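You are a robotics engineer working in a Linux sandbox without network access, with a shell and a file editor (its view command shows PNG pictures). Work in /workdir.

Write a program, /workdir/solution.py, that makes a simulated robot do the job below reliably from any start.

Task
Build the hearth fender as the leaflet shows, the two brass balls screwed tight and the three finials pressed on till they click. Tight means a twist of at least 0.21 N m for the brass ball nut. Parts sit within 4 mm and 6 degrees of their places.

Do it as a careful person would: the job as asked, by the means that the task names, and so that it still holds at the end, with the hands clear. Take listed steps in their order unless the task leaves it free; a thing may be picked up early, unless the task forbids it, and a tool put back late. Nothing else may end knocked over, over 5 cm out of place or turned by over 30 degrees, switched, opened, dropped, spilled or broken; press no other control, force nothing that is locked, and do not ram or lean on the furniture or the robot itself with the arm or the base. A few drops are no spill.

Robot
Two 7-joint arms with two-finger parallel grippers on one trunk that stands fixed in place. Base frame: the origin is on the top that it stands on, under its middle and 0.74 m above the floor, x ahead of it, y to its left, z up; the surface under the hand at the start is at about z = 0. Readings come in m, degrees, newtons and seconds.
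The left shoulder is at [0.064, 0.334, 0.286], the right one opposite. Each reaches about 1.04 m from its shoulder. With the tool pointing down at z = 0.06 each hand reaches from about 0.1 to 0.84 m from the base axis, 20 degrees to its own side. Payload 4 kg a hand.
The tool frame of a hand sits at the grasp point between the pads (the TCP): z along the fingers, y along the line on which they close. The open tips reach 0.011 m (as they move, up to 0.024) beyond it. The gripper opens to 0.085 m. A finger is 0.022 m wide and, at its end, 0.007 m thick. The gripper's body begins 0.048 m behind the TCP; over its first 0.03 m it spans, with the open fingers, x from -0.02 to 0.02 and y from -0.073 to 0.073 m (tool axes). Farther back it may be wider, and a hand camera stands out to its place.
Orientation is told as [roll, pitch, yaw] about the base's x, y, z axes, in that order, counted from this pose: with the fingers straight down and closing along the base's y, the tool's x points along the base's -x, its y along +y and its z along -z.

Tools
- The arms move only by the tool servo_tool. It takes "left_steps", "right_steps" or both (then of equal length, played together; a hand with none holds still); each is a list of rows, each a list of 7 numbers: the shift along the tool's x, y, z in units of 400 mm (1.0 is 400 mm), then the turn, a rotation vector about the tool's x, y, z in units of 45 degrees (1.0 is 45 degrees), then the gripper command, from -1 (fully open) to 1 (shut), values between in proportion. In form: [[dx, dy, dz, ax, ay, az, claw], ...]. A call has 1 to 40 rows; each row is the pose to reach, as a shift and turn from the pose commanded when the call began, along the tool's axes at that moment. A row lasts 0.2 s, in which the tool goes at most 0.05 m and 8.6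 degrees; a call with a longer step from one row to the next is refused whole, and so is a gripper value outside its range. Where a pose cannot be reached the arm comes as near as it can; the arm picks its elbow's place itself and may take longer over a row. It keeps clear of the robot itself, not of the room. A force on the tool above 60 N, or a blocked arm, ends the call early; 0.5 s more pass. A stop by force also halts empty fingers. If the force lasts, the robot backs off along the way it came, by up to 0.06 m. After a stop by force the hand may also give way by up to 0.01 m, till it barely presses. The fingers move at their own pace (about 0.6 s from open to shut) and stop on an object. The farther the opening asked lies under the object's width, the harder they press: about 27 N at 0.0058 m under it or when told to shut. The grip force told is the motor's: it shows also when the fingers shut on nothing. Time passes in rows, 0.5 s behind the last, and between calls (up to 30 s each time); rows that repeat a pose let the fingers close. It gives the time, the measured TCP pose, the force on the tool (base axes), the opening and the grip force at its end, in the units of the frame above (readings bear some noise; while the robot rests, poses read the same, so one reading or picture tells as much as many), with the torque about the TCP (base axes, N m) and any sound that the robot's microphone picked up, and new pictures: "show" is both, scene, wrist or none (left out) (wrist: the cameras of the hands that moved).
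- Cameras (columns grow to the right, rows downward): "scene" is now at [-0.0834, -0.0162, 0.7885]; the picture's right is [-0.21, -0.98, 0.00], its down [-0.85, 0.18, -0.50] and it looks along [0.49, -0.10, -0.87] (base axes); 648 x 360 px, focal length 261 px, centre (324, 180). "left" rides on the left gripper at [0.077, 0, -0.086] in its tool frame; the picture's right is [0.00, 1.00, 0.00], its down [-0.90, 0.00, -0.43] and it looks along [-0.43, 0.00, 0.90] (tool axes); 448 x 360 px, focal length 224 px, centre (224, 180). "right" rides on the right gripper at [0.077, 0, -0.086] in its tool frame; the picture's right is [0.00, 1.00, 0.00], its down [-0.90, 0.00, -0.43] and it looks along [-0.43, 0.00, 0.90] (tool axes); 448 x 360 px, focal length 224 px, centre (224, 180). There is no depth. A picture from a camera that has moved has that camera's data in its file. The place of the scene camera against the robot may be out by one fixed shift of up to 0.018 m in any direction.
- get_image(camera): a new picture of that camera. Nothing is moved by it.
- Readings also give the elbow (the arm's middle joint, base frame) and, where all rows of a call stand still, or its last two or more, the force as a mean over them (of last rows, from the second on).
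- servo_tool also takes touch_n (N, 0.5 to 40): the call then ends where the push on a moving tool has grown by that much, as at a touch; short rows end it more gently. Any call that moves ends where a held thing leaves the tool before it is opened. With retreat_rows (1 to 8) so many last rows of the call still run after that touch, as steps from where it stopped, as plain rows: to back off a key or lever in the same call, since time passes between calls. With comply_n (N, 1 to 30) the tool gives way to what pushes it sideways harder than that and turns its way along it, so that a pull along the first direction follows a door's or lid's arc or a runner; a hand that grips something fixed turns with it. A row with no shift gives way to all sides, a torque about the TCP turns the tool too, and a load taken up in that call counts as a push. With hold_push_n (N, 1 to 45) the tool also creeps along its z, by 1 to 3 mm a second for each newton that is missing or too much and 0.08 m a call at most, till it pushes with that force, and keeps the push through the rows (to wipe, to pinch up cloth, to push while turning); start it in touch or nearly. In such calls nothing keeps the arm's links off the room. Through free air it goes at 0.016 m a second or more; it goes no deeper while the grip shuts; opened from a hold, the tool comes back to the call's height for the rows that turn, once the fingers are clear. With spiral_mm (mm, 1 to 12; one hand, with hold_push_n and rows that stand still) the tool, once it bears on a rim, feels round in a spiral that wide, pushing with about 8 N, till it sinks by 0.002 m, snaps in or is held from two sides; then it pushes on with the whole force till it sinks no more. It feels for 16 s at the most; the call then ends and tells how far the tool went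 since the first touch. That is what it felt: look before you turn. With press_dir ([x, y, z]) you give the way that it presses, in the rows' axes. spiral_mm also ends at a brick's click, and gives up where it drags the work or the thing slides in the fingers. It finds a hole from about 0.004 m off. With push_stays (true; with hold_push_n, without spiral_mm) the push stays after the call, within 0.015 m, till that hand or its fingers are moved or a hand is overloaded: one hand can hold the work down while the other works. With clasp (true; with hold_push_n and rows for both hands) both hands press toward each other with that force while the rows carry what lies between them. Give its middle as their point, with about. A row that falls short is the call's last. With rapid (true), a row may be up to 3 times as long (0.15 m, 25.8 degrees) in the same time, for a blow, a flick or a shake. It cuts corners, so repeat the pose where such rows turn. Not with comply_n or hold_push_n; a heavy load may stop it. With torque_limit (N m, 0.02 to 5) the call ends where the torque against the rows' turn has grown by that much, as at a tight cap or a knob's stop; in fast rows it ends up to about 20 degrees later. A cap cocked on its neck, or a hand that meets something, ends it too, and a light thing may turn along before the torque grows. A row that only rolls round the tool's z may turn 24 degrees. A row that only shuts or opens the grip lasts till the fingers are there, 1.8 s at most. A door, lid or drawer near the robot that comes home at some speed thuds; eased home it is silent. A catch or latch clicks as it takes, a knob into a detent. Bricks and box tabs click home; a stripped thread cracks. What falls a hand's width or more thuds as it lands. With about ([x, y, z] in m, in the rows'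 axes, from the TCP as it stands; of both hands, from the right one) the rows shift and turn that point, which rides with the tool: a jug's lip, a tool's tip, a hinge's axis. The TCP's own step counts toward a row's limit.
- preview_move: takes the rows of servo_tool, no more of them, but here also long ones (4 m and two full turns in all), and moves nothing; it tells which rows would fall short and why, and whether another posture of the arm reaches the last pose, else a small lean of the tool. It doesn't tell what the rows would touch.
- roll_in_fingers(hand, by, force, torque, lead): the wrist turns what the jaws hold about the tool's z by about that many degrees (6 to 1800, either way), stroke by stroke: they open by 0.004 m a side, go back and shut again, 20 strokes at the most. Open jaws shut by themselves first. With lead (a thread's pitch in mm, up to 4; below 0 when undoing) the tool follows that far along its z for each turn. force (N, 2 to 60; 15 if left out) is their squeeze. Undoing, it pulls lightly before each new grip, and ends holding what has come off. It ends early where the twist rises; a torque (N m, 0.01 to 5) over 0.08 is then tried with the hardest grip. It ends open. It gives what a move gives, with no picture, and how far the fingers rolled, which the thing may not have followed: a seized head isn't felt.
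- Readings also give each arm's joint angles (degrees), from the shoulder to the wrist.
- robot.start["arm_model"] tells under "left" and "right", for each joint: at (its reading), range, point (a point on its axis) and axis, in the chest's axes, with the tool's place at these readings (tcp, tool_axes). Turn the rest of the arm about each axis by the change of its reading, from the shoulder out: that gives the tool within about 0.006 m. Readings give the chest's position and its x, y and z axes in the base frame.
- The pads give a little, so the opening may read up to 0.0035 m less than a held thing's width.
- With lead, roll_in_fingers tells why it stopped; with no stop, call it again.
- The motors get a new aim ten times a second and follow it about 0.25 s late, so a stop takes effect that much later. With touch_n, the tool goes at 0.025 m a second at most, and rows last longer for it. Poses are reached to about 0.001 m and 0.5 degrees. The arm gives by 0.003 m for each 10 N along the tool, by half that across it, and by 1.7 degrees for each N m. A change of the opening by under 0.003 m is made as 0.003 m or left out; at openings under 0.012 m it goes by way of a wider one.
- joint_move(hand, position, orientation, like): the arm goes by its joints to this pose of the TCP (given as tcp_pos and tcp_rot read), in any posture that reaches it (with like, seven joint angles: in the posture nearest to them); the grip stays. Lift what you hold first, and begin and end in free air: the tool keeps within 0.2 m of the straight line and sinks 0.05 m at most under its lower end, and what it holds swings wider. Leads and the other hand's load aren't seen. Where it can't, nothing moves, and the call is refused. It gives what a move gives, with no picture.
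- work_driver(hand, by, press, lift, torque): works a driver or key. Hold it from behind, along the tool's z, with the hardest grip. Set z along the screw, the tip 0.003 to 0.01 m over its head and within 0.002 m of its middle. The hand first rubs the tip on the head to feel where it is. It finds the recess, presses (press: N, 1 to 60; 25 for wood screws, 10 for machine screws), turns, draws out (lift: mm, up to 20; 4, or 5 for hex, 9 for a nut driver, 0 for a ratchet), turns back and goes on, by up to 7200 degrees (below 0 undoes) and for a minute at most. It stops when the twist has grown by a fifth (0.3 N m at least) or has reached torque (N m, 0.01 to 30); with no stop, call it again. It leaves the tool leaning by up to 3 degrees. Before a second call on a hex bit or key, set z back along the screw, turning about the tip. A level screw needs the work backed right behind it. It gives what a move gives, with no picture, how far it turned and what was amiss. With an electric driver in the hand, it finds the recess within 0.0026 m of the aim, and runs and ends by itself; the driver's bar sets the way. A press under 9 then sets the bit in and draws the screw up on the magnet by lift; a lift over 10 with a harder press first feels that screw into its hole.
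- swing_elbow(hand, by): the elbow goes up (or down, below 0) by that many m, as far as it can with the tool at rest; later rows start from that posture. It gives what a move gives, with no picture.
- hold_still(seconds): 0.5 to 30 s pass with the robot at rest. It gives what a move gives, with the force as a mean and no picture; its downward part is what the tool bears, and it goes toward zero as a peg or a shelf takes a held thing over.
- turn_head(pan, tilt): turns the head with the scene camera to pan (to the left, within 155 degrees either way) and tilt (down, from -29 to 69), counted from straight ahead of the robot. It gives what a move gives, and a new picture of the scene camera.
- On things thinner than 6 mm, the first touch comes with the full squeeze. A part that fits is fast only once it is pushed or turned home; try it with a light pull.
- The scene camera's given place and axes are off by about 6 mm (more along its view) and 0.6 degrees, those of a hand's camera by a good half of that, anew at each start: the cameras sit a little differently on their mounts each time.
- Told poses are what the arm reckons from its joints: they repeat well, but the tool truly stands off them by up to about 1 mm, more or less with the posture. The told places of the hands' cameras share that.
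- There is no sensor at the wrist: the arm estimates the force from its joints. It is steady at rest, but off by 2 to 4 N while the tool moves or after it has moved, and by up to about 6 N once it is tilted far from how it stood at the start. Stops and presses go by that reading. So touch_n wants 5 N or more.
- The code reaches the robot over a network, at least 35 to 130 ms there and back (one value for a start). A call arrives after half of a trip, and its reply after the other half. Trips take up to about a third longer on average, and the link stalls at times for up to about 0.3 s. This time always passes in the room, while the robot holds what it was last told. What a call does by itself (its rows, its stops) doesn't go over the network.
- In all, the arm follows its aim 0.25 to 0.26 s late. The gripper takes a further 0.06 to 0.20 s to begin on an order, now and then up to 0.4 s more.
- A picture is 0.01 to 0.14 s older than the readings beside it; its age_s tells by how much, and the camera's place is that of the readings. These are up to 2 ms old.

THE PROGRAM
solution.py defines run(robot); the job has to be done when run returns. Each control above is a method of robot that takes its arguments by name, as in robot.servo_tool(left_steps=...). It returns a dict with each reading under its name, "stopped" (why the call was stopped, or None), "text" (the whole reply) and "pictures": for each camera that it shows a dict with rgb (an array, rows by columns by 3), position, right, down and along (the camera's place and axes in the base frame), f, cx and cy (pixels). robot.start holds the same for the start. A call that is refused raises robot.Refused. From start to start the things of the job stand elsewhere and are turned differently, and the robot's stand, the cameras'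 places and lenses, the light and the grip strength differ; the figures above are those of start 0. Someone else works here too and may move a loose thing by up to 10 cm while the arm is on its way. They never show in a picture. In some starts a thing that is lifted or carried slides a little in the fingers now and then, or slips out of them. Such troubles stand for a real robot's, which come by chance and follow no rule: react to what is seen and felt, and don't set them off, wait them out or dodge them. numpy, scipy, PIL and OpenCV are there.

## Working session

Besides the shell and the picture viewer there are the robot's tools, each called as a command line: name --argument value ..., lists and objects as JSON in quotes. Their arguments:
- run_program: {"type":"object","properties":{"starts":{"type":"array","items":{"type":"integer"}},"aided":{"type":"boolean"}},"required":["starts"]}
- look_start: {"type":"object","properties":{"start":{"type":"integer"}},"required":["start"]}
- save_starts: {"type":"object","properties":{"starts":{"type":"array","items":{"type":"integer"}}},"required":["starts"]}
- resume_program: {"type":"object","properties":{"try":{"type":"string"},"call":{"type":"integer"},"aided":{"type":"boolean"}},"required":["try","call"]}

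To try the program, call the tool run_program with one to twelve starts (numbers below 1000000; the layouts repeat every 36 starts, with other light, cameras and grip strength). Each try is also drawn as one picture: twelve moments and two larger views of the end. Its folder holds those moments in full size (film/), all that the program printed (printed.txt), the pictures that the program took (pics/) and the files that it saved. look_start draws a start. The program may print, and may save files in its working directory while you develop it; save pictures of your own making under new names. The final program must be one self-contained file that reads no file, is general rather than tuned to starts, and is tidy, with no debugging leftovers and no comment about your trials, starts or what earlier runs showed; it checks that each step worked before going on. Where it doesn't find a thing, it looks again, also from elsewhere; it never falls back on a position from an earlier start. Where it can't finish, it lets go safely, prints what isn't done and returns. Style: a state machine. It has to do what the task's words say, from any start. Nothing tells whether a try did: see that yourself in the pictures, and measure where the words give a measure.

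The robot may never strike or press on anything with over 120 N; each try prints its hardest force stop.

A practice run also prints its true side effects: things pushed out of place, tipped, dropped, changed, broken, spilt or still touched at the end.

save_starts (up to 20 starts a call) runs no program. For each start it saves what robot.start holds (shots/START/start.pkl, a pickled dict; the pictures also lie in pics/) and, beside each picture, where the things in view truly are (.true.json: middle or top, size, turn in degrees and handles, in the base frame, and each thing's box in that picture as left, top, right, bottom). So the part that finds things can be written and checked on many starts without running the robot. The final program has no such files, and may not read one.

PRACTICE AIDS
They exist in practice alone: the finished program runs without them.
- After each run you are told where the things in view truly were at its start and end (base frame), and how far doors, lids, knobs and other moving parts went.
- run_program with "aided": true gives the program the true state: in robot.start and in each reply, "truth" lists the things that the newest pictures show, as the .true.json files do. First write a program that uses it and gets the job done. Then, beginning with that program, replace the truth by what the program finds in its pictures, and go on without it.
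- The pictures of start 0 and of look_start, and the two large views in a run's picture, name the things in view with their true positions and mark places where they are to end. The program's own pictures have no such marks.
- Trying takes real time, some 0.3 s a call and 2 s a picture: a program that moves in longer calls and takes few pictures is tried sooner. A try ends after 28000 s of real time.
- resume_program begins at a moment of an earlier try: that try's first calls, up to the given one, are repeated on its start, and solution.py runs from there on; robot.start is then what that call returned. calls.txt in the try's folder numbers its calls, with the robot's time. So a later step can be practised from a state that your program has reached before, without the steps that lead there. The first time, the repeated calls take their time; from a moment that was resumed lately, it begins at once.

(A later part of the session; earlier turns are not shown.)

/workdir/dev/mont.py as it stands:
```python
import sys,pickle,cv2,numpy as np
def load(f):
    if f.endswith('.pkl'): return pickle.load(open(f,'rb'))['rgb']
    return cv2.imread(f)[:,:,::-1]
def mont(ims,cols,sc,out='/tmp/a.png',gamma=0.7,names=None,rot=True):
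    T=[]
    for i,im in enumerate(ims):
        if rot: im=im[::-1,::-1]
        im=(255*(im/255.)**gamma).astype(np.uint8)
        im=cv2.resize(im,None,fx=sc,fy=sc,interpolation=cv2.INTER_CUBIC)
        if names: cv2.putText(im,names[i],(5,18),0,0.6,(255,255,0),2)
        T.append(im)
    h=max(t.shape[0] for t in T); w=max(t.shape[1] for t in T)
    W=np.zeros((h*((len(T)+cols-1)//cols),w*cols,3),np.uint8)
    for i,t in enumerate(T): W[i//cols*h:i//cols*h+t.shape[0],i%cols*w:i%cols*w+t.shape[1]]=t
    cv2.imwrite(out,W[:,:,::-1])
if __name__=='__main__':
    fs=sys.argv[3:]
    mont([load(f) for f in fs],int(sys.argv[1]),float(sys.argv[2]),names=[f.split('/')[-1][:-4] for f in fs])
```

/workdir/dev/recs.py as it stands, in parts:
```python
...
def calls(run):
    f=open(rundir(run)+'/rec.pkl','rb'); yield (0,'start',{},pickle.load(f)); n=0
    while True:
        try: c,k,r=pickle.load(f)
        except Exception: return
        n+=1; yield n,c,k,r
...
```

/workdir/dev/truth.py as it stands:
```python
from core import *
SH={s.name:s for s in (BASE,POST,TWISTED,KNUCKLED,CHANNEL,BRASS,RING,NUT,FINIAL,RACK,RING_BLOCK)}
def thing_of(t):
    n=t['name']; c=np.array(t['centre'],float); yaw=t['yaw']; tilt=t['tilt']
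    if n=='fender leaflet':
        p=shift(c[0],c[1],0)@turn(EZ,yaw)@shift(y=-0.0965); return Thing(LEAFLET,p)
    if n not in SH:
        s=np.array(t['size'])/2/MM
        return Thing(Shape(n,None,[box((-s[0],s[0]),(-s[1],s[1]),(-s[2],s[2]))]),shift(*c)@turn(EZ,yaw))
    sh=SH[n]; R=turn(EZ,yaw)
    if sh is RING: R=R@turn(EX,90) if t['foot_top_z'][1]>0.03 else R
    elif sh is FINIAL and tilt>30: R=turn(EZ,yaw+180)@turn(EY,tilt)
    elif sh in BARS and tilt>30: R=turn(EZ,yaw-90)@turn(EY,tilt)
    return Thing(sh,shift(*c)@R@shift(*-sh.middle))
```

```bash
cd /workdir && cat src/f_plans.py src/d_scene.py
```

```text
# ----------------------------------------------------------------------------- plans

APPROACH, TIP_ROOM = 0.07, 1.5 * MM
FROM_ABOVE = pose(TOOL_DOWN)
BALANCE = 92 * MM       # a bar's centre of mass, over its foot


@functools.cache
def twins(shape):
    """The turns that leave a part looking the same."""
    if shape in RAILS:
        turns = [np.eye(4), turn(EZ, 180)]
        return np.array(turns + [t @ shift(z=RAIL_THICKNESS) @ turn(EX, 180) for t in turns if shape is BRASS])
    turns = [turn(EZ, a) for a in range(0, 360, 90 if shape in BARS else 15)]
    return np.array(turns + [t @ turn(EX, 180) for t in turns if shape is RING])


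def levelled(shape, at):
    """The pose of a lying part, rolled about its axis till its y axis is level."""
    if shape in RAILS or abs(at[2, 2]) > 0.97:
        return at
    return aimed(at[:3, 2], -EZ, at[:3, 3])


class Hold:
    """A way to hold a part: the point between the pads with the tool's axes, and how deep it lies in the fingers."""

    def __init__(self, frame, width, depth, cost, lever=0.0):
        self.frame, self.width, self.depth, self.cost, self.lever = frame, width * MM, depth * MM, cost, lever
        self.tool = frame @ shift(z=self.depth - tip_reach(self.width))

    def clears(self, shape):
        """Whether only the pads touch the part."""
        hand = Obstacles([Thing(hand_shape(round(self.width / MM) + 3), self.tool)])
        return hand.clearance(shape.spheres[None, :, :3], shape.spheres[:, 3])[0] > 0


@functools.cache
def holds(shape):
    def leaning(x, z, *leans):
        return [(shift(x * MM, 0, z * MM) @ turn(EY, lean) @ FROM_ABOVE, abs(lean))
                for lean in sorted({*leans, *(-np.array(leans))})]

    some = 0, 15, 25, 35, 45, 55, 65
    if shape in BARS:
        spots = [(160, 19, 0), (166, 12, 0.2), (140, 14, 0.3), (90 if shape is POST else 115, 11, 0.5), (42, 11, 2)]
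        ways = [Hold(frame, 12, depth, cost, abs(z * MM - BALANCE))
                for z, depth, cost in spots for frame, _ in leaning(0, z, *some, 75, 90, 110)]
    elif shape in RAILS:
        ways = [Hold(frame, 26 if shape is CHANNEL else 24, 6, abs(x) / 30 + lean / 20)
                for x in (0, 15, -15, 30, -30) for frame, lean in leaning(x, 7, *some[:4])]
    elif shape is RING:
        ways = [Hold(turn(EX, 90) @ shift(z=RING_RADIUS) @ FROM_ABOVE, 12, depth, cost)
                for depth, cost in ((24, 0), (14, 0.4))]
        ways += [Hold(frame, 47, 8, 1) for frame, _ in leaning(0, 0, *some, 75, 90)]
    else:
        height, width = (BALL_MIDDLE, 31) if shape is NUT else (BUD_BELLY, 24)
        ways = [Hold(frame, width, 10, 0) for frame, _ in leaning(0, height / MM, *some, 75, 90, 115, 135)]
    return [hold for hold in ways if hold.clears(shape)]


def awkwardness(tools):
    """The cost of leaning a tool, and of tilting the line on which its fingers close."""
    lean, tilt = angle(tools[..., :3, 2], -EZ), np.abs(tools[..., 2, 1])
    return np.where((lean < 93) & (tilt < 0.75), (lean / 48) ** 2 + 5 * tilt, np.inf)


def off_the_bench(tool, width):
    """The tool, raised where its finger tips would meet the bench."""
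    side = width / 2 + 14 * MM
    corners = list(itertools.product((-11 * MM, 11 * MM), (-side, side), [tip_reach(width)]))
    return shift(z=max(0.0, TIP_ROOM - carry(tool, corners)[:, 2].min())) @ tool


class Reach:
    """The straight stretches of an arm from free air to a part and back, with the fingers' opening."""

    def __init__(self, arm, poses, postures, opening, cost):
        self.arm, self.poses, self.postures, self.opening, self.cost = arm, poses, postures, opening, cost


class Station:
    """A pose of a part, from which it is lifted by rise or to which it is lowered."""

    def __init__(self, planner, shape, at, rise, taking):
        self.planner, self.shape, self.pose, self.rise, self.taking = planner, shape, at, rise, taking
        self.reaches = {}

    def grips(self):
        """The ways to take the part here, the easiest first: (cost, hold, tool in the part's frame)."""
        found, lying = [], np.hypot(*self.pose[:2, 2])
        for hold in (h for h in holds(self.shape) if h.lever * lying < 0.052):
            tools = self.pose @ twins(self.shape) @ hold.tool
            for tool, cost in zip(tools, awkwardness(tools)):
                if cost < 4:
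                    raised = off_the_bench(tool, hold.width)
                    bite = hold.depth + (raised[2, 3] - tool[2, 3]) * tool[2, 2]
                    if bite > 2.5 * MM and raised[2, 3] - tool[2, 3] < 8 * MM:
                        cost += hold.cost + 40 * hold.lever * lying + max(0, 1 - bite / (5 * MM))
                        found.append((cost, hold, inverse(self.pose) @ raised))
        return sorted(found, key=lambda grip: grip[0])

    def reach(self, arm, tool, width):
        key = arm.side, np.round(tool[:3] * 2000).astype(int).tobytes()
        if key not in self.reaches:
            self.reaches[key] = self.solve(arm, tool, width)
        return self.reaches[key]

    def solve(self, arm, tool, width):
        poses = [tool @ shift(z=-APPROACH), tool, shift(z=self.rise) @ tool][::1 if self.taking else -1]
        if not all(arm.chain.spans(p) for p in poses) or self.planner.shuns(arm, tool):
            return None
        room, need = self.planner.rooms[arm], self.planner.margin
        upward = [shift(z=z) @ tool for z in (0, 0.012, 0.028, *np.arange(0.05, self.rise, 0.03))]
        backward = [tool @ shift(z=-back) for back in (0, 0.012, 0.028, 0.048, APPROACH)]
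        shut = room.around(hand_shape(round(width / MM)).spheres, upward).min()
        openings = []
        for k, play in enumerate(((24, 14, 8) if self.taking else (16, 8)) if shut > need else ()):
            free = min(shut, room.around(hand_shape(round(width / MM) + play).spheres, backward).min())
            if free > need:
                openings.append((0.3 * k + max(0, 1 - free / (8 * MM)), width + play * MM))
        if not openings:
            return None
        way = poses[:1] + [p for a, b in zip(poses, poses[1:]) for p in line(a, b, 0.08)]
        postures, strain = arm.postures_along(way, room)
        if not len(postures):
            return None
        cost, opening = min(openings)
        return Reach(arm, poses, postures, opening, cost + strain)

    def leaving(self, arm, grip, width, limit=np.inf):
        """The best reach that leaves the part here, held with this tool pose in its frame: (cost, reach, twin)."""
        tools, best = self.pose @ twins(self.shape) @ grip, None
        costs = awkwardness(tools)
        for k in np.argsort(costs):
            if not costs[k] < limit:
                break
            reach = self.reach(arm, tools[k], width)
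            if reach and costs[k] + reach.cost < limit:
                best = costs[k] + reach.cost, reach, twins(self.shape)[k]
                limit = best[0] - 0.1
        return best


class Move:
    """A part's way from where it lies to a goal, which is a slot of the fender or a place to regrip it."""

    def __init__(self, part, hold, grip, pick, goal, cost):
        self.part, self.hold, self.grip, self.pick, self.goal, self.cost = part, hold, grip, pick, goal, cost
        self.arm, self.slot, self.tries = pick.arm, None, 0

    @property
    def is_held(self):
        return -5 * MM < self.arm.gap - self.hold.width < 6 * MM

    @property
    def entry(self):
        """So high over its goal the part meets what it goes into or onto."""
        in_rack = self.part.shape in BARS and self.goal[2, 2] > 0.9
        return self.slot.entry if self.slot else (RACK_TOP - RACK_FLOOR) * in_rack


class Planner:
    """Plans the moves of one part, with a margin around the hand. It avoids the reaches that have failed."""

    def __init__(self, scene, arms, part, failed, margin=3 * MM):
        self.scene, self.arms, self.part, self.failed, self.margin = scene, arms, part, failed, margin
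        self.others = scene.without(part)
        part.pose = levelled(part.shape, part.pose)
        self.rooms = {arm: Room(arm, self.others, scene) for arm in arms}

    def shuns(self, arm, tool):
        return any(other is arm and np.less(apart(tool, at), (0.01, 8)).all() for other, at in self.failed)

    def station(self, at, taking):
        """A pose on the bench or in the bar block."""
        upright = self.part.shape in BARS and at[2, 2] > 0.9
        return Station(self, self.part.shape, levelled(self.part.shape, at), 0.07 if upright else 0.055, taking)

    def start(self):
        return self.station(self.part.pose, True)

    def seat(self, slot):
        return Station(self, slot.shape, self.scene.seat(slot), slot.rise, False)

    @staticmethod
    def suits(slot, hold):
        """Nuts are turned about the tool's axis; rings go between the bars only when held by their faces."""
        if slot.shape is NUT:
            return hold.frame[2, 2] < -0.999
        return slot.shape is not RING or hold.width < 0.02

    def transfer(self, start, end, slot=None, limit=9.0):
        """The best move between two stations."""
        grips = [(cost + awkwardness(end.pose @ twins(end.shape) @ grip).min(), cost, hold, grip)
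                 for cost, hold, grip in start.grips if slot is None or self.suits(slot, hold)]
        best = None
        for least, cost, hold, grip in sorted(grips, key=lambda g: g[0]):
            if least + 0.8 > limit:
                break
            for arm in self.arms:
                pick = start.reach(arm, start.pose @ grip, hold.width)
                put = pick and end.leaving(arm, grip, hold.width, limit - cost - pick.cost)
                if put:
                    limit = cost + pick.cost + put[0]
                    best = Move(self.part, hold, grip, pick, end.pose, limit)
                    best.slot = slot
        return best

    def can_take(self):
        return any(self.start.reach(arm, self.start.pose @ grip, hold.width)
                   for _, hold, grip in self.start.grips for arm in self.arms)

    def free_spots(self):
        """Roomy places on the bench that lie well for both arms, or for one of them."""
        grid = np.stack(np.meshgrid(np.arange(0.1, 0.8, 0.025), np.arange(-0.7, 0.7, 0.025), 0.0), -1).reshape(-1, 3)
        grid = grid[self.scene.bench.contains(grid, 0.08)]
        stalks = grid[:, None] + np.outer((0.015, 0.06, 0.12), EZ)
        free = np.minimum(Obstacles(self.others + [Thing(MAST, np.eye(4))]).clearance(stalks, np.zeros(3), 0.1),
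                          self.scene.clutter.clearance(stalks, np.zeros(3), 0.1))
        stretch = [np.abs(np.linalg.norm((grid - arm.chain.shoulder)[:, :2], axis=1) - 0.47) for arm in self.arms]
        costs, spots = [np.where(free > 0.04, s - 2 * free, np.inf) for s in (np.max(stretch, 0), *stretch)], []
        for cost in costs * 4:
            if np.isfinite(cost.min()):
                spots.append(grid[cost.argmin()])
                for other in costs:
                    other[np.linalg.norm(grid - spots[-1], axis=1) < 0.07] = np.inf
        return spots

    def resting_places(self, any_way=False):
        """Groups of poses in which the part can be set down."""
        shape = self.part.shape
        if shape in BARS:
            holes = [Thing(shape, rack.pose @ shift(x * MM, 0, RACK_FLOOR))
                     for rack in self.scene.of(RACK) for x in RACK_PLACES]
            yield [hole.pose for hole in holes if not blockers(hole, 0.07, self.scene.loose(), self.part)]
        steady = [rest for rest in rests(shape) if (shape not in BARS or rest[2, 2] < 0.5)]
        room = self.rooms[self.arms[0]]
        for spot in self.free_spots():
            poses = [shift(*spot) @ turn(EZ, yaw) @ rest for rest in steady[:2 if shape is FINIAL or any_way else 1]
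                     for yaw in range(0, 360, 30 if abs(rest[2, 2]) < 0.9 or shape in RAILS else 360)]
            lifted = [shift(z=0.02) @ at for at in poses]
            yield [at for at, free in zip(poses, room.around(shape.spheres, lifted))
                   if free > 0.015 and self.scene.bench.contains(carry(at, shape.vertices), 0.04).all()]

    def direct(self, slot):
        return self.transfer(self.start, self.seat(slot), slot)

    def by_regrip(self, slot):
        """The first of two moves, between which the part is set down. Without a slot, a move out of the way."""
        seat, best, limit = slot and self.seat(slot), None, 16.0
        for places in self.resting_places() if self.can_take() else ():
            for at in (p for p in places if not np.less(apart(p, self.part.pose), (0.03, 20)).all()):
                second = seat and self.transfer(self.station(at, True), seat, slot, min(7.0, limit - 2))
                rest = second.cost if second else 0
                first = (second or not slot) and self.transfer(self.start, self.station(at, False), None, limit - rest)
                if first:
                    best, limit = first, first.cost + rest
            if best:
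                break
        return best


def blockers(thing, rise, loose, itself):
    """The loose parts that a thing would meet on its way straight up."""
    way = np.array([shift(z=z) @ thing.pose for z in np.arange(0.01, rise, 0.008)])
    spheres = thing.shape.spheres
    return [other for other in loose if other is not itself
            and Obstacles([other]).clearance(carry(way, spheres[:, :3]), spheres[:, 3]).min() < -3 * MM]


def viewpoints(arm, room, target, distance, taken, steep, across=None):
    """Postures from which the hand's camera sees a point, the best first; they differ from the camera poses taken.

    With steep, the distance is the camera's height, and it looks straight down or else aslant along across.
    """
    options = []
    for azimuth, dip in itertools.product(range(0, 360, 30), (90, 72, 55, 108, 125) if steep else (80, 60, 45, 110)):
        cos, sin = np.cos(np.radians(dip)), np.sin(np.radians(dip))
        view, down = cos * heading(azimuth) - sin * EZ, sin * heading(azimuth) + cos * EZ
        camera = aimed(view, np.cross(down, view), target - view * distance / (sin if steep else 1)) @ turn(EX, -14)
        tool = camera @ inverse(CAMERA_MOUNT)
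        if not arm.chain.spans(tool) or room.around(arm.spheres()[0], [tool])[0] < 0.025:
            continue
        postures, cost = arm.postures_along([tool], room)
        if len(postures):
            cost += 0.4 * np.abs(postures[0] - arm.q).max()
            if steep:
                cost += abs(90 - dip) / 15 if across is None else 12 * max(0, 0.48 - abs(view @ across))
            else:
                cost += abs(dip - 65) / 40 + 4 * room.screens(camera[:3, 3], target - 0.03 * view)
            for other in taken:
                cost += 3 * max(0, 1 - angle(view, target - other[:3, 3]) / 45)
                cost += 2 * max(0, 1 - apart(camera, other)[1] / 100)
            options.append((cost, len(options), postures[0]))
    return [(cost, q) for cost, _, q in sorted(options)]
# ----------------------------------------------------------------------------- the fender and the scene

PIN_TOP = SOCKET_FLOOR + BAR_LENGTH
CHANNEL_SEAT, BRASS_SEAT = SOCKET_FLOOR + COLLAR, SOCKET_FLOOR + SHOULDER


class Slot:
    """The place of one part in the fender."""

    def __init__(self, step, shape, x, z, lowest=0.0):
        self.step, self.shape, self.part = step, shape, None
        self.at = shift(x * MM, 0, z) @ turn(EX, 90 * (shape is RING))
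        self.entry = (BASE_TOP if shape in BARS else PIN_TOP) - z + lowest     # over its seat, it meets the fender here
        self.rise = PIN_TOP - z + lowest + 0.03                                # and is well clear of all of it here


def fender_slots():
    """The steps of the leaflet."""
    top = BRASS_SEAT + RAIL_THICKNESS
    return ([Slot(2, POST, x, SOCKET_FLOOR) for x in (-120, 120)]
            + [Slot(3, KNUCKLED if x == 0 else TWISTED, x, SOCKET_FLOOR) for x in (0, -60, 60)]
            + [Slot(4, CHANNEL, 0, CHANNEL_SEAT)]
            + [Slot(5, RING, x, CHANNEL_SEAT + RAIL_THICKNESS + RING_RADIUS, RING_RADIUS) for x in (-30, 30, -90, 90)]
            + [Slot(6, BRASS, 0, BRASS_SEAT)]
            + [Slot(7, NUT, x, top) for x in (-120, 120)]
            + [Slot(8, FINIAL, x, top) for x in (0, -60, 60)])


class Scene:
    """What is known to be where. A part in the fingers is not among its things."""

    def __init__(self, bench):
        self.bench, self.things, self.clutter = bench, [], Clutter()
        self.slots, self.phantoms = fender_slots(), []

    def of(self, *shapes):
        return [thing for thing in self.things if thing.shape in shapes]

    def without(self, *things):
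        return [thing for thing in self.things if thing not in things]

    @property
    def base(self):
        return self.of(BASE)[0]

    @property
    def mounted(self):
        return [slot.part for slot in self.slots if slot.part]

    def loose(self, *shapes):
        return [thing for thing in self.of(*(shapes or PARTS)) if thing not in self.mounted]

    def missing(self, shape):
        return {**FIXTURES, **PARTS}[shape] - len(self.of(shape))

    def seat(self, slot):
        return self.base.pose @ slot.at

    def put_fender(self, at):
        """Set the base flat on the bench at this pose, with all that is built on it."""
        self.base.pose = aimed(EZ, at[:3, 0], at[:3, 3] * (1, 1, 0))
        for slot in self.slots:
            if slot.part:
                slot.part.pose = self.seat(slot)

    def mount(self, slot, part):
        slot.part, part.pose = part, self.seat(slot)
        self.things.append(part)

    def doubt(self, thing):
        """Another job's hardware lies beyond the bar block; the bench's edge or a close look may speak against a thing."""
        doubt = 0.4 * sum(p.shape is thing.shape and np.linalg.norm(p.middle - thing.middle) < 0.012
                          for p in self.phantoms)
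        doubt += 0.3 * (not self.bench.contains(thing.middle, 0.04))
        if thing.shape in ROUND and self.of(RACK):
            way = (self.of(RACK)[0].middle - self.base.middle) * (1, 1, 0)
            doubt += 0.25 * ((thing.middle - self.base.middle) @ way > way @ way)
        return doubt

    def search(self, shapes, pictures, low=(-0.15, -0.95), high=(1.15, 0.9)):
        """Add what the pictures show of the missing things of these shapes."""
        for shape in shapes:
            if self.missing(shape):
                field = Field(shape.tone, pictures, self.things, self.bench, low, high)
                self.things += discover(shape, self.missing(shape), field, pictures, self.things, self.doubt)

    def read_rack(self, pictures):
        """Tell anew which bars stand in the block, if the pictures show that."""
        for rack in self.of(RACK):
            views = side_views(rack, pictures)
            if views:
                self.things = [thing for thing in self.things if not self.stands_in_rack(thing)]
                self.things += bars_in_rack(rack, {kind: self.missing(kind) for kind in BARS}, views, self.things)

    def stands_in_rack(self, thing):
        return thing.shape in BARS and thing.pose[2, 2] > 0.95 and any(
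            rack.shape.distance(carry(inverse(rack.pose), thing.pose[None, :3, 3]))[0] < 0 for rack in self.of(RACK))

    def in_doubt(self, part):
        """Whether a part is poorly seen, lies on something or lies among unknown things."""
        if self.stands_in_rack(part):
            return False
        spheres = part.shape.spheres
        crowded = self.clutter.clearance(carry(part.pose[None], spheres[:, :3]), spheres[:, 3])[0] < 0.02
        return crowded or part.score < (0.6 if part.shape in RAILS else 0.85) or nearest_rest(part)[1] > MM

    def sits(self, slot, pictures):
        """Whether the pictures show a slot's part in its place."""
        trial, others = Thing(slot.shape, self.seat(slot)), self.without(slot.part)
        adjust([trial], pictures, freedom(2, 2, 2, 3, 3, 4 if slot.shape is RING else 1), 2.5 * MM, others)
        return (np.linalg.norm(trial.middle - slot.part.middle) < 4.5 * MM
                and angle(trial.pose[:3, 2], slot.part.pose[:3, 2]) < 6
                and likeness(trial, pictures, others)[0] > 0.5 and kind_of(trial, pictures, others) is slot.shape)

    def review(self, pictures):
        """Fit the known things anew where the pictures show them well, and forget those that are gone."""
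        standing = [thing for thing in self.things if self.stands_in_rack(thing)]
        for thing in self.without(self.base, *self.mounted, *standing):
            views, before = best_views(thing, pictures, 4), thing.pose
            if agreement(thing, views, self.things)[1] < 1.2:
                continue
            riders = standing if thing.shape is RACK else []
            if examine(thing, views, self.things) < (SURE if thing.shape in PARTS else SURE / 2):
                self.things = self.without(thing, *riders)
                self.phantoms += [thing] * (thing.shape in PARTS)
            for bar in riders:
                bar.pose = thing.pose @ inverse(before) @ bar.pose
```

```bash
cd /workdir && cat dev/recs.py dev/rec.py dev/snap.py && cat src/b2_kinematics.py && grep -n "def hand_shape" -A32 src/b1_shapes.py
```

```text
import sys; sys.path[:0]=['/workdir/dev']
import pickle,glob,gzip
from core import *
def rundir(run): return sorted(glob.glob('/workdir/runs/%s*'%run))[0]
def calls(run):
    f=open(rundir(run)+'/rec.pkl','rb'); yield (0,'start',{},pickle.load(f)); n=0
    while True:
        try: c,k,r=pickle.load(f)
        except Exception: return
        n+=1; yield n,c,k,r
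def tool_of(r,side):
    return pose(Rotation.from_euler("xyz",r[side+"_tcp_rot"],degrees=True).as_matrix()@TOOL_DOWN,r[side+"_tcp_pos"])
from mont import mont
from truth import thing_of,SH
SH['leaflet']=LEAFLET
class L0:
    def __init__(s,r): s.reply=r
class Run:
    """Recorded pictures of a run, rebuilt with the present code."""
    def __init__(s,run,upto=10**9):
        s.dir=rundir(run); s.raw={}; s.heads=[]; s.cams={k:Camera() for k in('left','right','scene')}; s.truth={}; s.replies={}; s.first=None
        for n,c,k,r in calls(run):
            if n>upto: break
            if isinstance(r,str): continue
            if n==0: s.link=L0(r); s.arms={k:Arm(s.link,k) for k in('left','right')}; s.arms['left'].other,s.arms['right'].other=s.arms['right'],s.arms['left']; last=r; s.first=r.get('truth')
            if 'left_tcp_pos' in r: last={a:b for a,b in r.items() if a!='pictures'}
            if c=='turn_head': s.heads.append((last,r['pictures']['scene']))
            if c=='get_image': s.raw[n]=(k['camera'],last,r['pictures'][k['camera']]); s.truth[n]=r.get('truth')
        s.snaps=sorted(glob.glob(s.dir+'/snap*'))
    def head_pics(s):
        P=[]
        for reply,data in s.heads[:2]:
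            s.link.reply=reply; p=Picture(data,s.cams['scene'],[Thing(MAST,np.eye(4))]+[x for a in s.arms.values() for x in a.body(a.q)]); p.camera.learn(p); P.append(p)
        return P
    def bench(s): return Bench(s.head_pics())
    def snap(s,k=0): return pickle.load(gzip.open(s.snaps[k]))
    def calibrated(s):
        for k,(e,c) in s.snap()['cams'].items(): s.cams[k].error=e
        return s
    def pic(s,n,learn=False):
        side,reply,data=s.raw[n]; s.link.reply=reply; a=s.arms[side]
        p=Picture(data,s.cams[side],a.in_own_picture()+a.other.body(a.other.q)+[Thing(MAST,np.eye(4))],s.bench); p.n=n; p.side=side
        if learn: p.camera.learn(p)
        return p
    def survey_pics(s):
        n0=s.snap()['n'] if s.snaps else 10**9
        P=[s.pic(n) for n in s.raw if n<=n0]
        for p in P:
            if p.eye[2]>0.42: p.camera.learn(p)
        return P
    def true_things(s,upto=None):
        n0=upto or (s.snap()['n'] if s.snaps else 10**9); out={}
        for tr in [s.first]+[s.truth[n] for n in s.raw if n<=n0]:
            for t in tr or (): out[t['name'],tuple(np.round(t['centre'],2))]=t
        return list(out.values())
def overlay(p,things,sc=2,box=None,others=None,gamma=0.7):
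    im=np.uint8(255*(p.rgb/255)**gamma); im=cv2.resize(im,None,fx=sc,fy=sc,interpolation=cv2.INTER_CUBIC)
    for t in things:
        o=Outline(t,p,Obstacles([x for x in (others or things) if x is not t]))
        for (u,v),k in zip((p.project(carry(t.pose,o.points))+0.5)*sc-0.5,o.outer):
            cv2.circle(im,(int(u*4),int(v*4)),2,(255,0,0) if k else (0,255,0),-1,shift=2)
    if box is not None:
        c=(p.project(np.array(box[0]))+.5)*sc; im=cv2.getRectSubPix(im,(box[1],box[2]),(float(round(c[0])),float(round(c[1]))))
    return im
def tone_image(p):
    t=p.tones; return np.uint8((np.dstack([t['wood']+t['brass'],t['brass']+0.35*t['bench'],t['iron']]).clip(0,1)*255)*(0.3+0.7*p.clear*(0.5+0.5*p.over_bench))[...,None])
"""Development wrapper: records every call, logs states and fits, saves overlays."""
import pickle,time,os,sys,traceback,gzip,json
import numpy as np, cv2
def wrap(G,robot,**opt):
    log=open('log.txt','w'); rec=open('rec.pkl','wb'); n=[0]; t0=time.time()
    def L(*a): print(*a,file=log,flush=True)
    def r3(v,k=4): return np.round(np.asarray(v,float),k).tolist()
    pickle.dump(robot.start,rec)
    Link=G['Link']; ask=Link.ask; state={}
    def ask2(self,control,**k):
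        n[0]+=1
        try: r=ask(self,control,**k)
        except self.refused as e:
            L('  #%d'%n[0],control,'REFUSED',str(e)[:200]); pickle.dump((control,k,str(e)),rec); raise
        pickle.dump((control,k,dict(r)),rec); rec.flush()
        if r.get('truth'): state['truth']=r['truth']
        side=k.get('hand') or k.get('camera') or ('left' if 'left_steps' in k else 'right')
        ex=' / '.join(l for l in r['text'].split('\n') if not l.startswith(('left','right','time','chest','head','picture')))
        ex=ex.replace('the force on the tool changed by as much as was asked','TOUCH').replace("; the commanded pose now lies on the row's line, as far along as the tool got",'')[:200]
        if control=='get_image': L('  #%d pic'%n[0],side)
        elif side+'_tcp_pos' in r and control!='turn_head':
            L('  #%d'%n[0],control[:5],side[0],'t%.0f'%r['time'],r[side+'_tcp_pos'],r[side+'_tcp_rot'],'F',r[side+'_contact_force'],'g',r[side+'_finger_gap'],{a:b for a,b in k.items() if a in('touch_n','hold_push_n','spiral_mm')} or '',ex)
        elif 'fall short' in r['text']: L('  #%d'%n[0],control,ex)
        return r
    Link.ask=ask2
    Pic=G['Picture']; init=Pic.__init__
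    def init2(self,*a,**k): init(self,*a,**k); self.n=n[0]
    Pic.__init__=init2
    os.makedirs('ov',exist_ok=True); cv2.setNumThreads(1); G['print']=lambda *a:L('PRINT',*a)
    import tempfile,functools
    def spill(a):
        m=np.memmap(tempfile.TemporaryFile(dir='/tmp'),a.dtype,'w+',shape=a.shape); m[:]=a; return np.asarray(m)
    def spill_all(d):
        m=spill(np.stack(list(d.values()))); return dict(zip(d,m))
    for nm,how in(('colour',spill),('tones',spill_all)):
        prop=functools.cached_property(lambda self,f=getattr(Pic,nm).func,how=how:how(f(self))); prop.__set_name__(Pic,nm); setattr(Pic,nm,prop)
    def overlay(tag,p,things,others):
        im=cv2.resize(np.uint8(255*(p.rgb/255)**0.7),None,fx=2,fy=2,interpolation=cv2.INTER_CUBIC)
        for t in things:
            o=G['Outline'](t,p,G['Obstacles']([x for x in (*things,*others) if x is not t]))
            for (u,v),k in zip((p.project(G['carry'](t.pose,o.points))+0.5)*2-0.5,o.outer):
                cv2.circle(im,(int(u*4),int(v*4)),2,(255,0,0) if k else (0,255,0),-1,shift=2)
        cv2.imwrite('ov/%04d_%s.jpg'%(p.n,tag),im[:,:,::-1])
    def terr(t):
        c=[np.array(x['centre']) for x in state.get('truth',[]) if t.shape.name in x['name']]
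        return '' if not c else 'err '+str(r3(min((t.middle-x for x in c),key=np.linalg.norm)*1000,1))
    def desc(t): return '%s %s z%s %.2f'%(t.shape.name,r3(t.middle,3),r3(t.pose[:3,2],2),t.score)
    def delta(a,b): d=G['inverse'](a)@b; return '%s %s'%(r3(d[:3,3]*1000,1),r3(np.degrees(G['rotvec'](d[:3,:3])),1))
    Job,Sight,Scene=G['Job'],G['Sight'],G['Scene']
    def snapshot(job,name):
        s=job.scene
        if s and s.things:
            pickle.dump(dict(n=n[0],name=name,things=[(t.shape.name,t.pose,t.score) for t in s.things],slots=[s.things.index(x.part) if x.part else None for x in s.slots],
                clutter=np.float32(s.clutter.points),bench=(s.bench.axes,s.bench.low,s.bench.high,len(s.bench.walls)),cams={a.side:(a.camera.error,a.camera.bench_colour()) for a in job.arms},out=[a.side for a in job.sight.out]),gzip.open('snap_%04d.pkl'%n[0],'wb',1))
    for name in 'begin survey choose approach grip lift bring put_aside align insert withdraw screw unscrew click set_down release verify recover look_again'.split():
        def make(name,f):
            def g(self):
                L('==',name,'cpu %.0f real %.0f'%(time.process_time(),time.time()-t0))
                state['job']=self
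                if time.time()-t0>opt.get('limit',2400) or state.get('setbacks',0)>opt.get('setbacks',8): raise TimeoutError('dev limit')
                if name=='choose':
                    snapshot(self,name)
                    if opt.get('stop') and opt['stop'](self): return None
                if name=='approach': planned=self.move.part.pose
                looked=bool(self.suspects)
                try: r=f(self)
                except G['Setback'] as e: L('!! SETBACK',e); state['setbacks']=state.get('setbacks',0)+1; raise
                finally:
                    if name=='approach' and 'pic' in state:
                        t=self.move.part; p=state.pop('pic'); overlay('pre',p,[t],self.scene.things)
                        L('  pre',desc(t),'support',r3(G['support']([t],p,self.scene.things),2),'like',r3(G['likeness'](t,[p],self.scene.things),2),'moved',delta(planned,t.pose),terr(t),r3(list(G['kind_evidence'](t,[p],self.scene.without(t,*self.scene.of(G['RACK']))).values()),2) if t.shape in G['BARS'] else '')
                if (name=='survey' or name=='look_again' and looked) and self.scene:
                    for t in self.scene.without(*self.scene.mounted): L('   ',desc(t))
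                    L('    clutter',len(self.scene.clutter.points),'cams',[delta(np.eye(4),a.camera.error) for a in self.arms])
                if name=='choose' and r==self.approach:
                    m=self.move; L('  move',desc(m.part),m.arm.side,'to',('slot %d'%self.scene.slots.index(m.slot)) if m.slot else r3(m.goal[:3,3],3),'cost %.1f'%m.cost,'grip',r3(m.grip[:3,3],3),'lean %.0f'%G['angle'](m.pick.poses[1][:3,2],[0,0,-1]),'open',m.pick.opening)
                    state.pop('pic',None)
                if name=='bring' and self.put: L('  put lean %.0f cost %.1f'%(G['angle'](self.put.poses[1][:3,2],[0,0,-1]),self.put.cost))
                if name in('insert','click','screw') and self.move.arm.load: L('  height %.1f'%(self.height()*1000))
                return r
            return g
        if hasattr(Job,name): setattr(Job,name,make(name,getattr(Job,name)))
    def patch(cls,name):
        def deco(g):
            f=getattr(cls,name); setattr(cls,name,lambda self,*a,**k:g(f,self,*a,**k))
        return deco
    @patch(Sight,'picture')
    def _(f,self,*a,**k): state['pic']=p=f(self,*a,**k); return p
    def true_off(arm):
        h=arm.held; c=[x for x in state.get('truth',[]) if h.shape.name in x['name']]
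        if not c: return None,None
        x=min(c,key=lambda x:np.linalg.norm(h.middle-x['centre']))
        if np.linalg.norm(h.middle-x['centre'])>0.06: return None,None
        return arm.tool[:3,:3].T@(x['centre']-h.middle),x
    def note(arm,tag):
        e,x=true_off(arm)
        if e is not None: L('  TRUE',tag,arm.load.shape.name,'in tool',r3(e*1000,1),'tilt',x['tilt'],'believed %.0f'%G['angle'](arm.held.pose[:3,2],[0,0,1]),'gap',arm.gap)
        return e
    def keep(kind,arm,p,**more):
        s=state['job'].scene
        pickle.dump(dict(kind=kind,n=p.n,side=arm.side,tool=arm.tool,gap=arm.gap,load=arm.load and (arm.load.shape.name,arm.load.pose),truth=state.get('truth'),
            things=[(t.shape.name,t.pose) for t in s.things],slots=[s.things.index(x.part) if x.part else None for x in s.slots],q=[a.q for a in state['job'].arms],
            error=arm.camera.error,colour=arm.camera.bench_colour(),**more),cases); cases.flush()
    cases=open('cases.pkl','wb')
    @patch(Sight,'fit_load')
    def _(f,self,arm,p):
        keep('load',arm,p); e=note(arm,'side')
        if opt.get('true_load') and e is not None and np.hypot(e[0],e[2])>0.004:
            L('  AID: load corrected'); sh=arm.load.shape; mid=G['carry'](arm.load.pose,sh.middle); ax=arm.load.pose[:3,2]
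            across=np.cross([0,1,0],ax); lever=mid@ax
            if sh in G['BARS'] and abs(lever)>0.02: arm.load.pose=G['shift'](*ax*(e@ax))@G['turn']([0,1,0],np.degrees(e@across/lever))@arm.load.pose
            else: arm.load.pose=G['shift'](e[0],0,e[2])@arm.load.pose
        a=arm.load.pose; s=f(self,arm,p); h=arm.held; overlay('load',p,[h],self.scene.things)
        L('  load','mid',r3((G['carry'](arm.load.pose,h.shape.middle)-G['carry'](a,h.shape.middle))*1000,1),'rot',r3(np.degrees(G['rotvec'](arm.load.pose[:3,:3]@a[:3,:3].T)),1),terr(h)); return s
    if opt.get('true_load'):
        for nm in('lift','release','screw','click'):
            def make2(nm,f):
                def g(self):
                    arm=self.move.arm; keep('before '+nm,arm,self.sight.picture(arm)); note(arm,'before '+nm); r=f(self)
                    if nm=='lift': keep('lifted',arm,self.sight.picture(arm)); note(arm,'lifted')
                    return r
                return g
            setattr(Job,nm,make2(nm,getattr(Job,nm)))
    @patch(Sight,'watch_fender')
    def _(f,self,arm,p,guides):
        keep('fender',arm,p); note(arm,'over'); a=self.scene.base.pose; s=f(self,arm,p,guides); others=self.scene.without(*guides)+[arm.held]; overlay('fender',p,guides+[arm.held],others)
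        L('  fender',s,r3(G['support'](guides,p,others),2),delta(a,self.scene.base.pose),terr(self.scene.base)); return s
    @patch(Scene,'sits')
    def _(f,self,slot,pics):
        s=f(self,slot,pics); overlay('sits',pics[-1],[slot.part],self.things); keep('sits',state['job'].arms[0],pics[0],pics=[p.n for p in pics],slot=self.slots.index(slot),errors=[a.camera.error for a in state['job'].arms],colours=[a.camera.bench_colour() for a in state['job'].arms])
        L('  sits',self.slots.index(slot),s,r3(G['likeness'](slot.part,pics,self.things),2),terr(slot.part)); return s
    try: Job(robot).run()
    except TimeoutError: L('DEV LIMIT'); print('dev limit')
    except Exception:
        L(traceback.format_exc()); print(traceback.format_exc()[-400:])
    import resource
    s=state['job'].scene; print('placed',sum(x.part is not None for x in s.slots) if s else 0,'setbacks',state.get('setbacks',0),end=' ')
    print('cpu %.0f real %.0f calls %d mem %d'%(time.process_time(),time.time()-t0,n[0],resource.getrusage(0).ru_maxrss/1024))
"""A Job on the fake robot, restored from a snapshot."""
import os; os.environ['OPENBLAS_NUM_THREADS']='1'
import sys; sys.path[:0]=['/workdir/dev']
from recs import *
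from fake import Fake
def job_at(run,k):
    R=Run(run,upto=12); s=R.snap(k); n=int(R.dir.split('start')[-1])
    job=Job(Fake(n)); scene=job.sight.scene=Scene(R.bench)
    scene.things=[Thing(SH[a],p) for a,p,_ in s['things']]
    for slot,i in zip(scene.slots,s['slots']): slot.part=None if i is None else scene.things[i]
    scene.clutter.keep(np.float64(s['clutter'])); job.sight.calibrated=True
    if scene.of(LEAFLET): scene.bench.keep_wall_behind(scene.of(LEAFLET)[0])
    return job
# ----------------------------------------------------------------------------- kinematics

def spins(axis, angles):
    """Rotation matrices about one axis."""
    k = np.cross(np.eye(3), axis)
    angles = np.asarray(angles)[..., None, None]
    return np.eye(3) + np.sin(angles) * k + (1 - np.cos(angles)) * (k @ k)


def zyz(r):
    """Both sets of z-y-z angles of a stack of rotations."""
    a = np.arctan2(r[..., 1, 2], r[..., 0, 2])
    b = np.arccos(np.clip(r[..., 2, 2], -1, 1))
    c = np.arctan2(r[..., 2, 1], -r[..., 2, 0])
    return np.stack([a, b, c], -1), np.stack([a + np.pi, -b, c + np.pi], -1)


class Chain:
    """The joints of one arm, with angles in radians."""

    def __init__(self, model, chest):
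        self.points = carry(chest, model["point"])
        self.axes = unit(np.array(model["axis"]) @ chest[:3, :3].T)
        self.tool = chest @ aimed(model["tool_axes"][2], model["tool_axes"][0], model["tcp"])
        self.limits = np.radians(model["range"])
        tool, points, axes = self.forward(-np.radians([model["at"]]))
        self.tool, self.points, self.axes = tool[0], points[0], axes[0]
        self.signs = np.sign([self.axes[j, 1 if j % 2 else 2] for j in range(7)])
        self.shoulder = np.append(self.points[0, :2], self.points[1, 2])
        self.upper, self.fore = np.diff(self.points[[1, 3, 5], 2])
        self.hand = self.tool[2, 3] - self.points[5, 2]

    def forward(self, q):
        """Tool poses, joint points and joint axes of a stack of postures."""
        count = len(q)
        rotation, offset = np.tile(np.eye(3), (count, 1, 1)), np.zeros((count, 3))
        points, axes = np.empty((count, 7, 3)), np.empty((count, 7, 3))
        for j in range(7):
            points[:, j] = rotation @ self.points[j] + offset
            axes[:, j] = rotation @ self.axes[j]
            rotation = rotation @ spins(self.axes[j], q[:, j])
            offset = points[:, j] - rotation @ self.points[j]
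        tools = np.tile(np.eye(4), (count, 1, 1))
        tools[:, :3, :3] = rotation @ self.tool[:3, :3]
        tools[:, :3, 3] = rotation @ self.tool[:3, 3] + offset
        return tools, points, axes

    def slack(self, q):
        """How far the postures are from the nearest joint limit."""
        return np.minimum(q - self.limits[:, 0], self.limits[:, 1] - q).min(-1)

    def follow(self, q, target, rounds=4):
        """The postures next to q that reach the target, and which of them do."""
        for k in range(rounds + 1):
            tools, points, axes = self.forward(q)
            twist = rotvec(target[..., :3, :3] @ tools[:, :3, :3].transpose(0, 2, 1))
            error = np.hstack([target[..., :3, 3] - tools[:, :3, 3], 0.3 * twist])
            if k == rounds:
                return q, np.linalg.norm(error, axis=1) < 1.5 * MM
            jacobian = np.concatenate([np.cross(axes, tools[:, None, :3, 3] - points), 0.3 * axes], 2)
            normal = jacobian.transpose(0, 2, 1) @ jacobian + 1e-5 * np.eye(6)
            q = q + np.clip((jacobian @ np.linalg.solve(normal, error[..., None]))[..., 0], -0.4, 0.4)

    def chord(self, target):
        return target[:3, 3] - self.hand * target[:3, 2] - self.shoulder

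    def spans(self, target):
        """Whether the arm is long enough, and not too long, for the target."""
        return 0.2 < np.linalg.norm(self.chord(target)) < self.upper + self.fore - 3 * MM

    def postures(self, target):
        """Postures with the elbow up that reach the target, over the elbow's whole swing."""
        if not self.spans(target):
            return np.zeros((0, 7))
        chord = self.chord(target)
        reach = np.linalg.norm(chord)
        axis = chord / reach
        along = (self.upper ** 2 - self.fore ** 2 + reach ** 2) / (2 * reach)
        up = unit(EZ - axis[2] * axis + 1e-6 * EX)
        swing = np.radians(np.arange(-90, 91, 15))[:, None]
        out = np.cos(swing) * up + np.sin(swing) * np.cross(axis, up)
        elbow = along * axis + np.sqrt(self.upper ** 2 - along ** 2) * out
        upper, fore = unit(elbow), unit(chord - elbow)
        hinge = self.signs[3] * unit(np.cross(upper, fore))
        bend = self.signs[3] * np.radians(angle(upper, fore))
        first = np.stack([np.cross(hinge, upper), hinge, upper], -1)
        last = (first @ spins(EY, bend)).transpose(0, 2, 1) @ target[:3, :3] @ self.tool[:3, :3].T
        q = np.vstack([np.column_stack([a, bend, b]) for a in zyz(first) for b in zyz(last)])
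        q = (q * self.signs + np.pi) % (2 * np.pi) - np.pi
        q = q[self.slack(q) > 0]
        if len(q):
            q, reached = self.follow(q, target)
            q = q[reached & (self.slack(q) > np.radians(3))]
        return q
137:def hand_shape(gap_mm):
138-    """The gripper with its camera and the wrist, in the tool frame."""
139-    half, tip = gap_mm / 2, tip_reach(gap_mm * MM) / MM
140-    solids = [box((-20, 20), (-18, 18), (-62, -48)), box((-20, 20), (-41, 41), (-100, -62)),
141-              lathe([(-275, 40), (-100, 39)]), box((-56, -30), (-20, 20), (-122, -82)),
142-              box((60, 101), (-22, 22), (-115, -82)), box((35, 92), (-48, 48), (-182, -128))]
143-    for side in (1, -1):
144-        knuckle = (0, side * (half + 26), tip - 46)
145-        crank = (0, side * 62, -88 + 0.28 * (85 - gap_mm))
146-        solids += [box((-11, 11), sorted((side * half, side * (half + 7))), (tip - 38, tip)),
147-                   box((-8, 8), sorted((side * (half + 7), side * (half + 12))), (tip - 38, tip - 8)),
148-                   strut((0, side * (half + 3), tip - 44), (0, side * (half + 31), tip - 46), 7, 13.5),
149-                   strut((0, side * 12.7, -77), (0, side * (half + 7), tip - 42), 6, 19.5),
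150-                   strut(knuckle, crank, 7, 13.5)]
151-    return Shape("hand", None, solids)
152-
153-
154-class Thing:
155-    """A shape at a pose."""
156-
157-    def __init__(self, shape, at):
158-        self.shape, self.pose, self.score = shape, at, 1.0
159-
160-    @property
161-    def middle(self):
162-        return carry(self.pose, self.shape.middle)
163-
164-    @property
165-    def top(self):
166-        return carry(self.pose, self.shape.vertices)[:, 2].max()
167-
168-
169-class Obstacles:
```

```bash
cd /workdir && ls runs/016_start64 | head -30; grep -n "thud" runs/016_start*/log.txt | cut -c1-200 | head -40
```

```text
calls.txt
cases.pkl
film
film.png
log.txt
ov
printed.txt
rec.pkl
snap_0075.pkl
snap_0094.pkl
snap_0125.pkl
snap_0156.pkl
snap_0185.pkl
snap_0218.pkl
snap_0240.pkl
snap_0258.pkl
snap_0290.pkl
snap_0322.pkl
snap_0351.pkl
snap_0381.pkl
snap_0409.pkl
snap_0440.pkl
snap_0465.pkl
snap_0502.pkl
snap_0531.pkl
snap_0565.pkl
snap_0593.pkl
snap_0616.pkl
snap_0657.pkl
snap_0673.pkl
runs/016_start41/log.txt:1030:  #623 roll_ l t1426 [0.3489, 0.186, 0.236] [-0.5, 0.1, -179.5] F [1.5, -1.8, -2.0] g 0.0  heard: thud / fingers rolled: 120.0 / strokes: 2 / stopped: the grip shut on no
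runs/016_start45/log.txt:544:  #379 servo r t793 [0.3617, 0.0757, 0.262] [0.4, 0.2, -89.8] F [-0.2, 0.7, -0.7] g 0.0281 {'touch_n': 15} heard: thud
runs/016_start45/log.txt:776:  #536 joint l t1118 [0.3819, 0.347, 0.2548] [-23.4, -3.5, 168.7] F [2.1, 0.6, 0.7] g 0.0848  heard: thud
runs/016_start57/log.txt:775:  #523 servo l t1372 [0.3182, 0.0543, 0.2617] [-0.2, -65.0, 36.5] F [1.1, 0.4, -0.1] g 0.0269  heard: thud
runs/016_start57/log.txt:926:  #625 joint r t1567 [0.1105, -0.0703, 0.3404] [0.1, 11.7, 150.1] F [0.7, 2.2, -0.6] g 0.0852  heard: thud
runs/016_start64/log.txt:720:  #466 joint l t997 [0.4891, 0.2136, 0.236] [8.2, -4.9, -139.2] F [1.4, -0.4, 0.6] g 0.0847  heard: thud, thud
runs/016_start64/log.txt:969:  #640 roll_ l t1529 [0.4466, 0.2694, 0.2221] [-0.1, -0.3, 126.9] F [1.5, 0.4, 1.0] g 0.0076  heard: thud / fingers rolled: 190.0 / strokes: 2 / stopped: the grip shut on 
runs/016_start64/log.txt:1270:  #837 roll_ l t2332 [0.4474, 0.2711, 0.2361] [-0.3, -0.4, -172.4] F [1.6, 0.9, 0.8] g 0.0  heard: thud / fingers rolled: 40.0 / strokes: 1 / stopped: the grip shut on no
runs/016_start68/log.txt:378:  #265 joint r t572 [0.2406, 0.0674, 0.2441] [0.4, 1.1, -89.9] F [-0.5, 1.0, 1.1] g 0.0  heard: thud / stopped (right hand): the held thing left the tool; the commanded po
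```

```bash
cd /workdir && sed -n 696,730p runs/016_start64/log.txt | cut -c1-220; cat > /tmp/w/jm.py <<'E'
import sys; sys.path[:0]=['/workdir/dev']
from recs import *
run=sys.argv[1]; ns=[int(x) for x in sys.argv[2:]]
last=None
for n,c,k,r in calls(run):
    if isinstance(r,str): 
        if n in ns: print(n,c,k,r)
        continue
    if n in ns:
        s=k.get('hand')
        print(n,c,k); print(' from',last[s+'_joint angles'],last[s+'_tcp_pos'],last[s+'_tcp_rot'],last['time']); print(' to  ',r[s+'_joint angles'],r['time']); print(r['text'][-400:])
    if 'left_tcp_pos' in r: last={a:b for a,b in r.items() if a!='pictures'}
    if n>max(ns): break
E
python3 /tmp/w/jm.py 016_start64 466; python3 /tmp/w/jm.py 016_start57 624 625;  python3 /tmp/w/jm.py 016_start45 536
```

```text
  #450 servo l t936 [0.4631, 0.125, 0.0807] [-0.4, 0.0, 100.8] F [2.3, 0.5, -3.5] g 0.0239 {'touch_n': 18} 
== bring cpu 125 real 1526
  #451 joint l t939 [0.4631, 0.1263, 0.2308] [-0.4, 0.1, 100.7] F [2.3, 0.1, -3.9] g 0.0239  
  #452 joint l t941 [0.2167, 0.1375, 0.28] [-0.4, 0.0, 80.4] F [3.0, -0.8, -3.5] g 0.0239  
  #453 joint l t944 [0.1495, 0.0006, 0.08] [0.2, 0.0, 60.0] F [1.6, 0.2, -2.9] g 0.0239  
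  #454 servo l t944 [0.1497, -0.0007, 0.0807] [0.2, 0.0, 60.0] F [0.7, 0.2, -3.4] g 0.0239  
  put lean 0 cost 0.8
== set_down cpu 125 real 1537
  #456 pic left
  load mid [0.0, -1.1, 0.4] rot [0.1, -0.1, 0.0] 
  #457 servo l t946 [0.1497, 0.0002, 0.0809] [-0.5, 0.1, 60.0] F [1.0, -0.1, -4.7] g 0.0239  
  #458 servo l t950 [0.1491, 0.0002, 0.0259] [0.2, -0.1, 60.0] F [1.4, 2.2, 0.0] g 0.0239 {'touch_n': 7} 
== release cpu 125 real 1544
  #459 servo l t951 [0.149, 0.0001, 0.0259] [0.2, 0.0, 60.0] F [1.5, 1.7, 1.6] g 0.0395  
  #460 servo l t955 [0.1492, 0.0001, 0.1033] [0.2, 0.0, 60.0] F [1.7, 2.5, -0.5] g 0.0395 {'touch_n': 15} 
== verify cpu 125 real 1549
  #461 pic left
  #462 servo l t957 [0.1491, 0.0006, 0.1033] [0.3, -0.1, 60.0] F [0.7, 1.7, -0.4] g 0.0847  
  #463 joint l t960 [0.1629, 0.0158, 0.1984] [7.3, -4.7, 135.5] F [1.9, 0.8, -0.4] g 0.0847  
  #464 joint l t964 [0.1714, 0.0125, 0.1631] [0.2, -18.5, -150.2] F [0.3, 0.2, 1.0] g 0.0847  
  #465 pic left
== look_again cpu 126 real 1559
== choose cpu 126 real 1559
== survey cpu 158 real 1600
  #466 joint l t997 [0.4891, 0.2136, 0.236] [8.2, -4.9, -139.2] F [1.4, -0.4, 0.6] g 0.0847  heard: thud, thud
  #467 joint l t1000 [0.4796, 0.6634, 0.3407] [0.1, 11.6, -120.0] F [1.1, -0.7, 0.7] g 0.0847  
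  #468 pic left
  #469 joint l t1002 [0.2711, 0.6619, 0.3405] [-0.2, 11.5, -120.2] F [1.7, 1.2, 0.6] g 0.0847  
  #470 pic left
  #471 joint l t1004 [0.0924, 0.6518, 0.3402] [0.0, 11.6, -90.2] F [2.8, 0.5, 1.5] g 0.0847  
  #472 pic left
  #473 joint l t1012 [0.1528, 0.4612, 0.3407] [0.0, 11.5, 0.1] F [1.6, 0.4, 1.0] g 0.0847  
  #474 pic left
  #475 joint l t1014 [0.3533, 0.4326, 0.3404] [-0.2, 11.4, -29.8] F [0.1, 0.1, 0.8] g 0.0847  
  #476 pic left
466 joint_move {'hand': 'left', 'position': [0.48895687085007605, 0.21325864014878285, 0.23614844260913914], 'orientation': [8.24023768619235, -4.836187325322237, -139.20864397464806], 'like': [8.460203934589371, 19.91290022000551, -0.4971080112610768, 96.56052648418536, -10.128051970267167, 60.69965121659208, -45.28647933460591]}
 from [52.8, 16.6, -1.0, 121.1, -25.1, 47.1, -65.6] [0.1714, 0.0125, 0.1631] [0.2, -18.5, -150.2] 963.8
 to   [8.3, 20.0, -0.5, 96.4, -10.2, 60.9, -45.2] 996.9
_tcp_rot: [22.3, 78.6, -146.6]
right_contact_force: [1.4, -2.4, -0.8]
right_moment: [0.26, 0.06, 0.26]
right_finger_gap: 0.0851
right_grasp_force: 0.1
right_joint angles: [0.4, -19.8, -11.8, 59.7, 0.1, 60.2, 0.3]
right_elbow: [-0.0841, -0.3371, 0.6809]
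chest position: [0.0002, 0.0, 0.2858]
chest axes: [[1.0, 0.0, 0.0], [0.0, 1.0, 0.0], [0.0, 0.0, 1.0]]
head pan, tilt: [8.0, 60.0]
heard: thud, thud
624 turn_head {'pan': 8.21261539417102, 'tilt': 60}
536 joint_move {'hand': 'left', 'position': [0.3820688370677705, 0.3464804229740647, 0.2545599903896103], 'orientation': [-23.42069527099955, -3.584639077227217, 168.63679683884507], 'like': [17.7267330639168, 8.890915475573633, -1.0650213094432397, 112.45799649262787, 24.932303379814815, 67.45981120991716, -18.155908378935]}
 from [79.5, 25.2, -2.3, 116.6, 38.4, 58.4, 41.9] [0.264, 0.0466, 0.1617] [-0.1, -33.5, 30.0] 1112.4
 to   [18.5, 8.7, 0.0, 112.5, 24.8, 67.3, -18.0] 1117.5
ht_tcp_rot: [21.0, 78.9, -148.3]
right_contact_force: [3.9, 3.7, -2.2]
right_moment: [-0.32, -0.31, -0.08]
right_finger_gap: 0.0853
right_grasp_force: 0.0
right_joint angles: [0.1, -19.9, -12.2, 59.9, 0.5, 60.0, -0.5]
right_elbow: [-0.0849, -0.3359, 0.6812]
chest position: [0.0, 0.0002, 0.2859]
chest axes: [[1.0, 0.0, 0.0], [0.0, 1.0, 0.0], [0.0, 0.0, 1.0]]
head pan, tilt: [19.8, 60.1]
heard: thudTraceback (most recent call last):
  File "/tmp/w/jm.py", line 11, in <module>
    print(n,c,k); print(' from',last[s+'_joint angles'],last[s+'_tcp_pos'],last[s+'_tcp_rot'],last['time']); print(' to  ',r[s+'_joint angles'],r['time']); print(r['text'][-400:])
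                                     ~^~~~~~~~~~~~~~~~
TypeError: unsupported operand type(s) for +: 'NoneType' and 'str'
```

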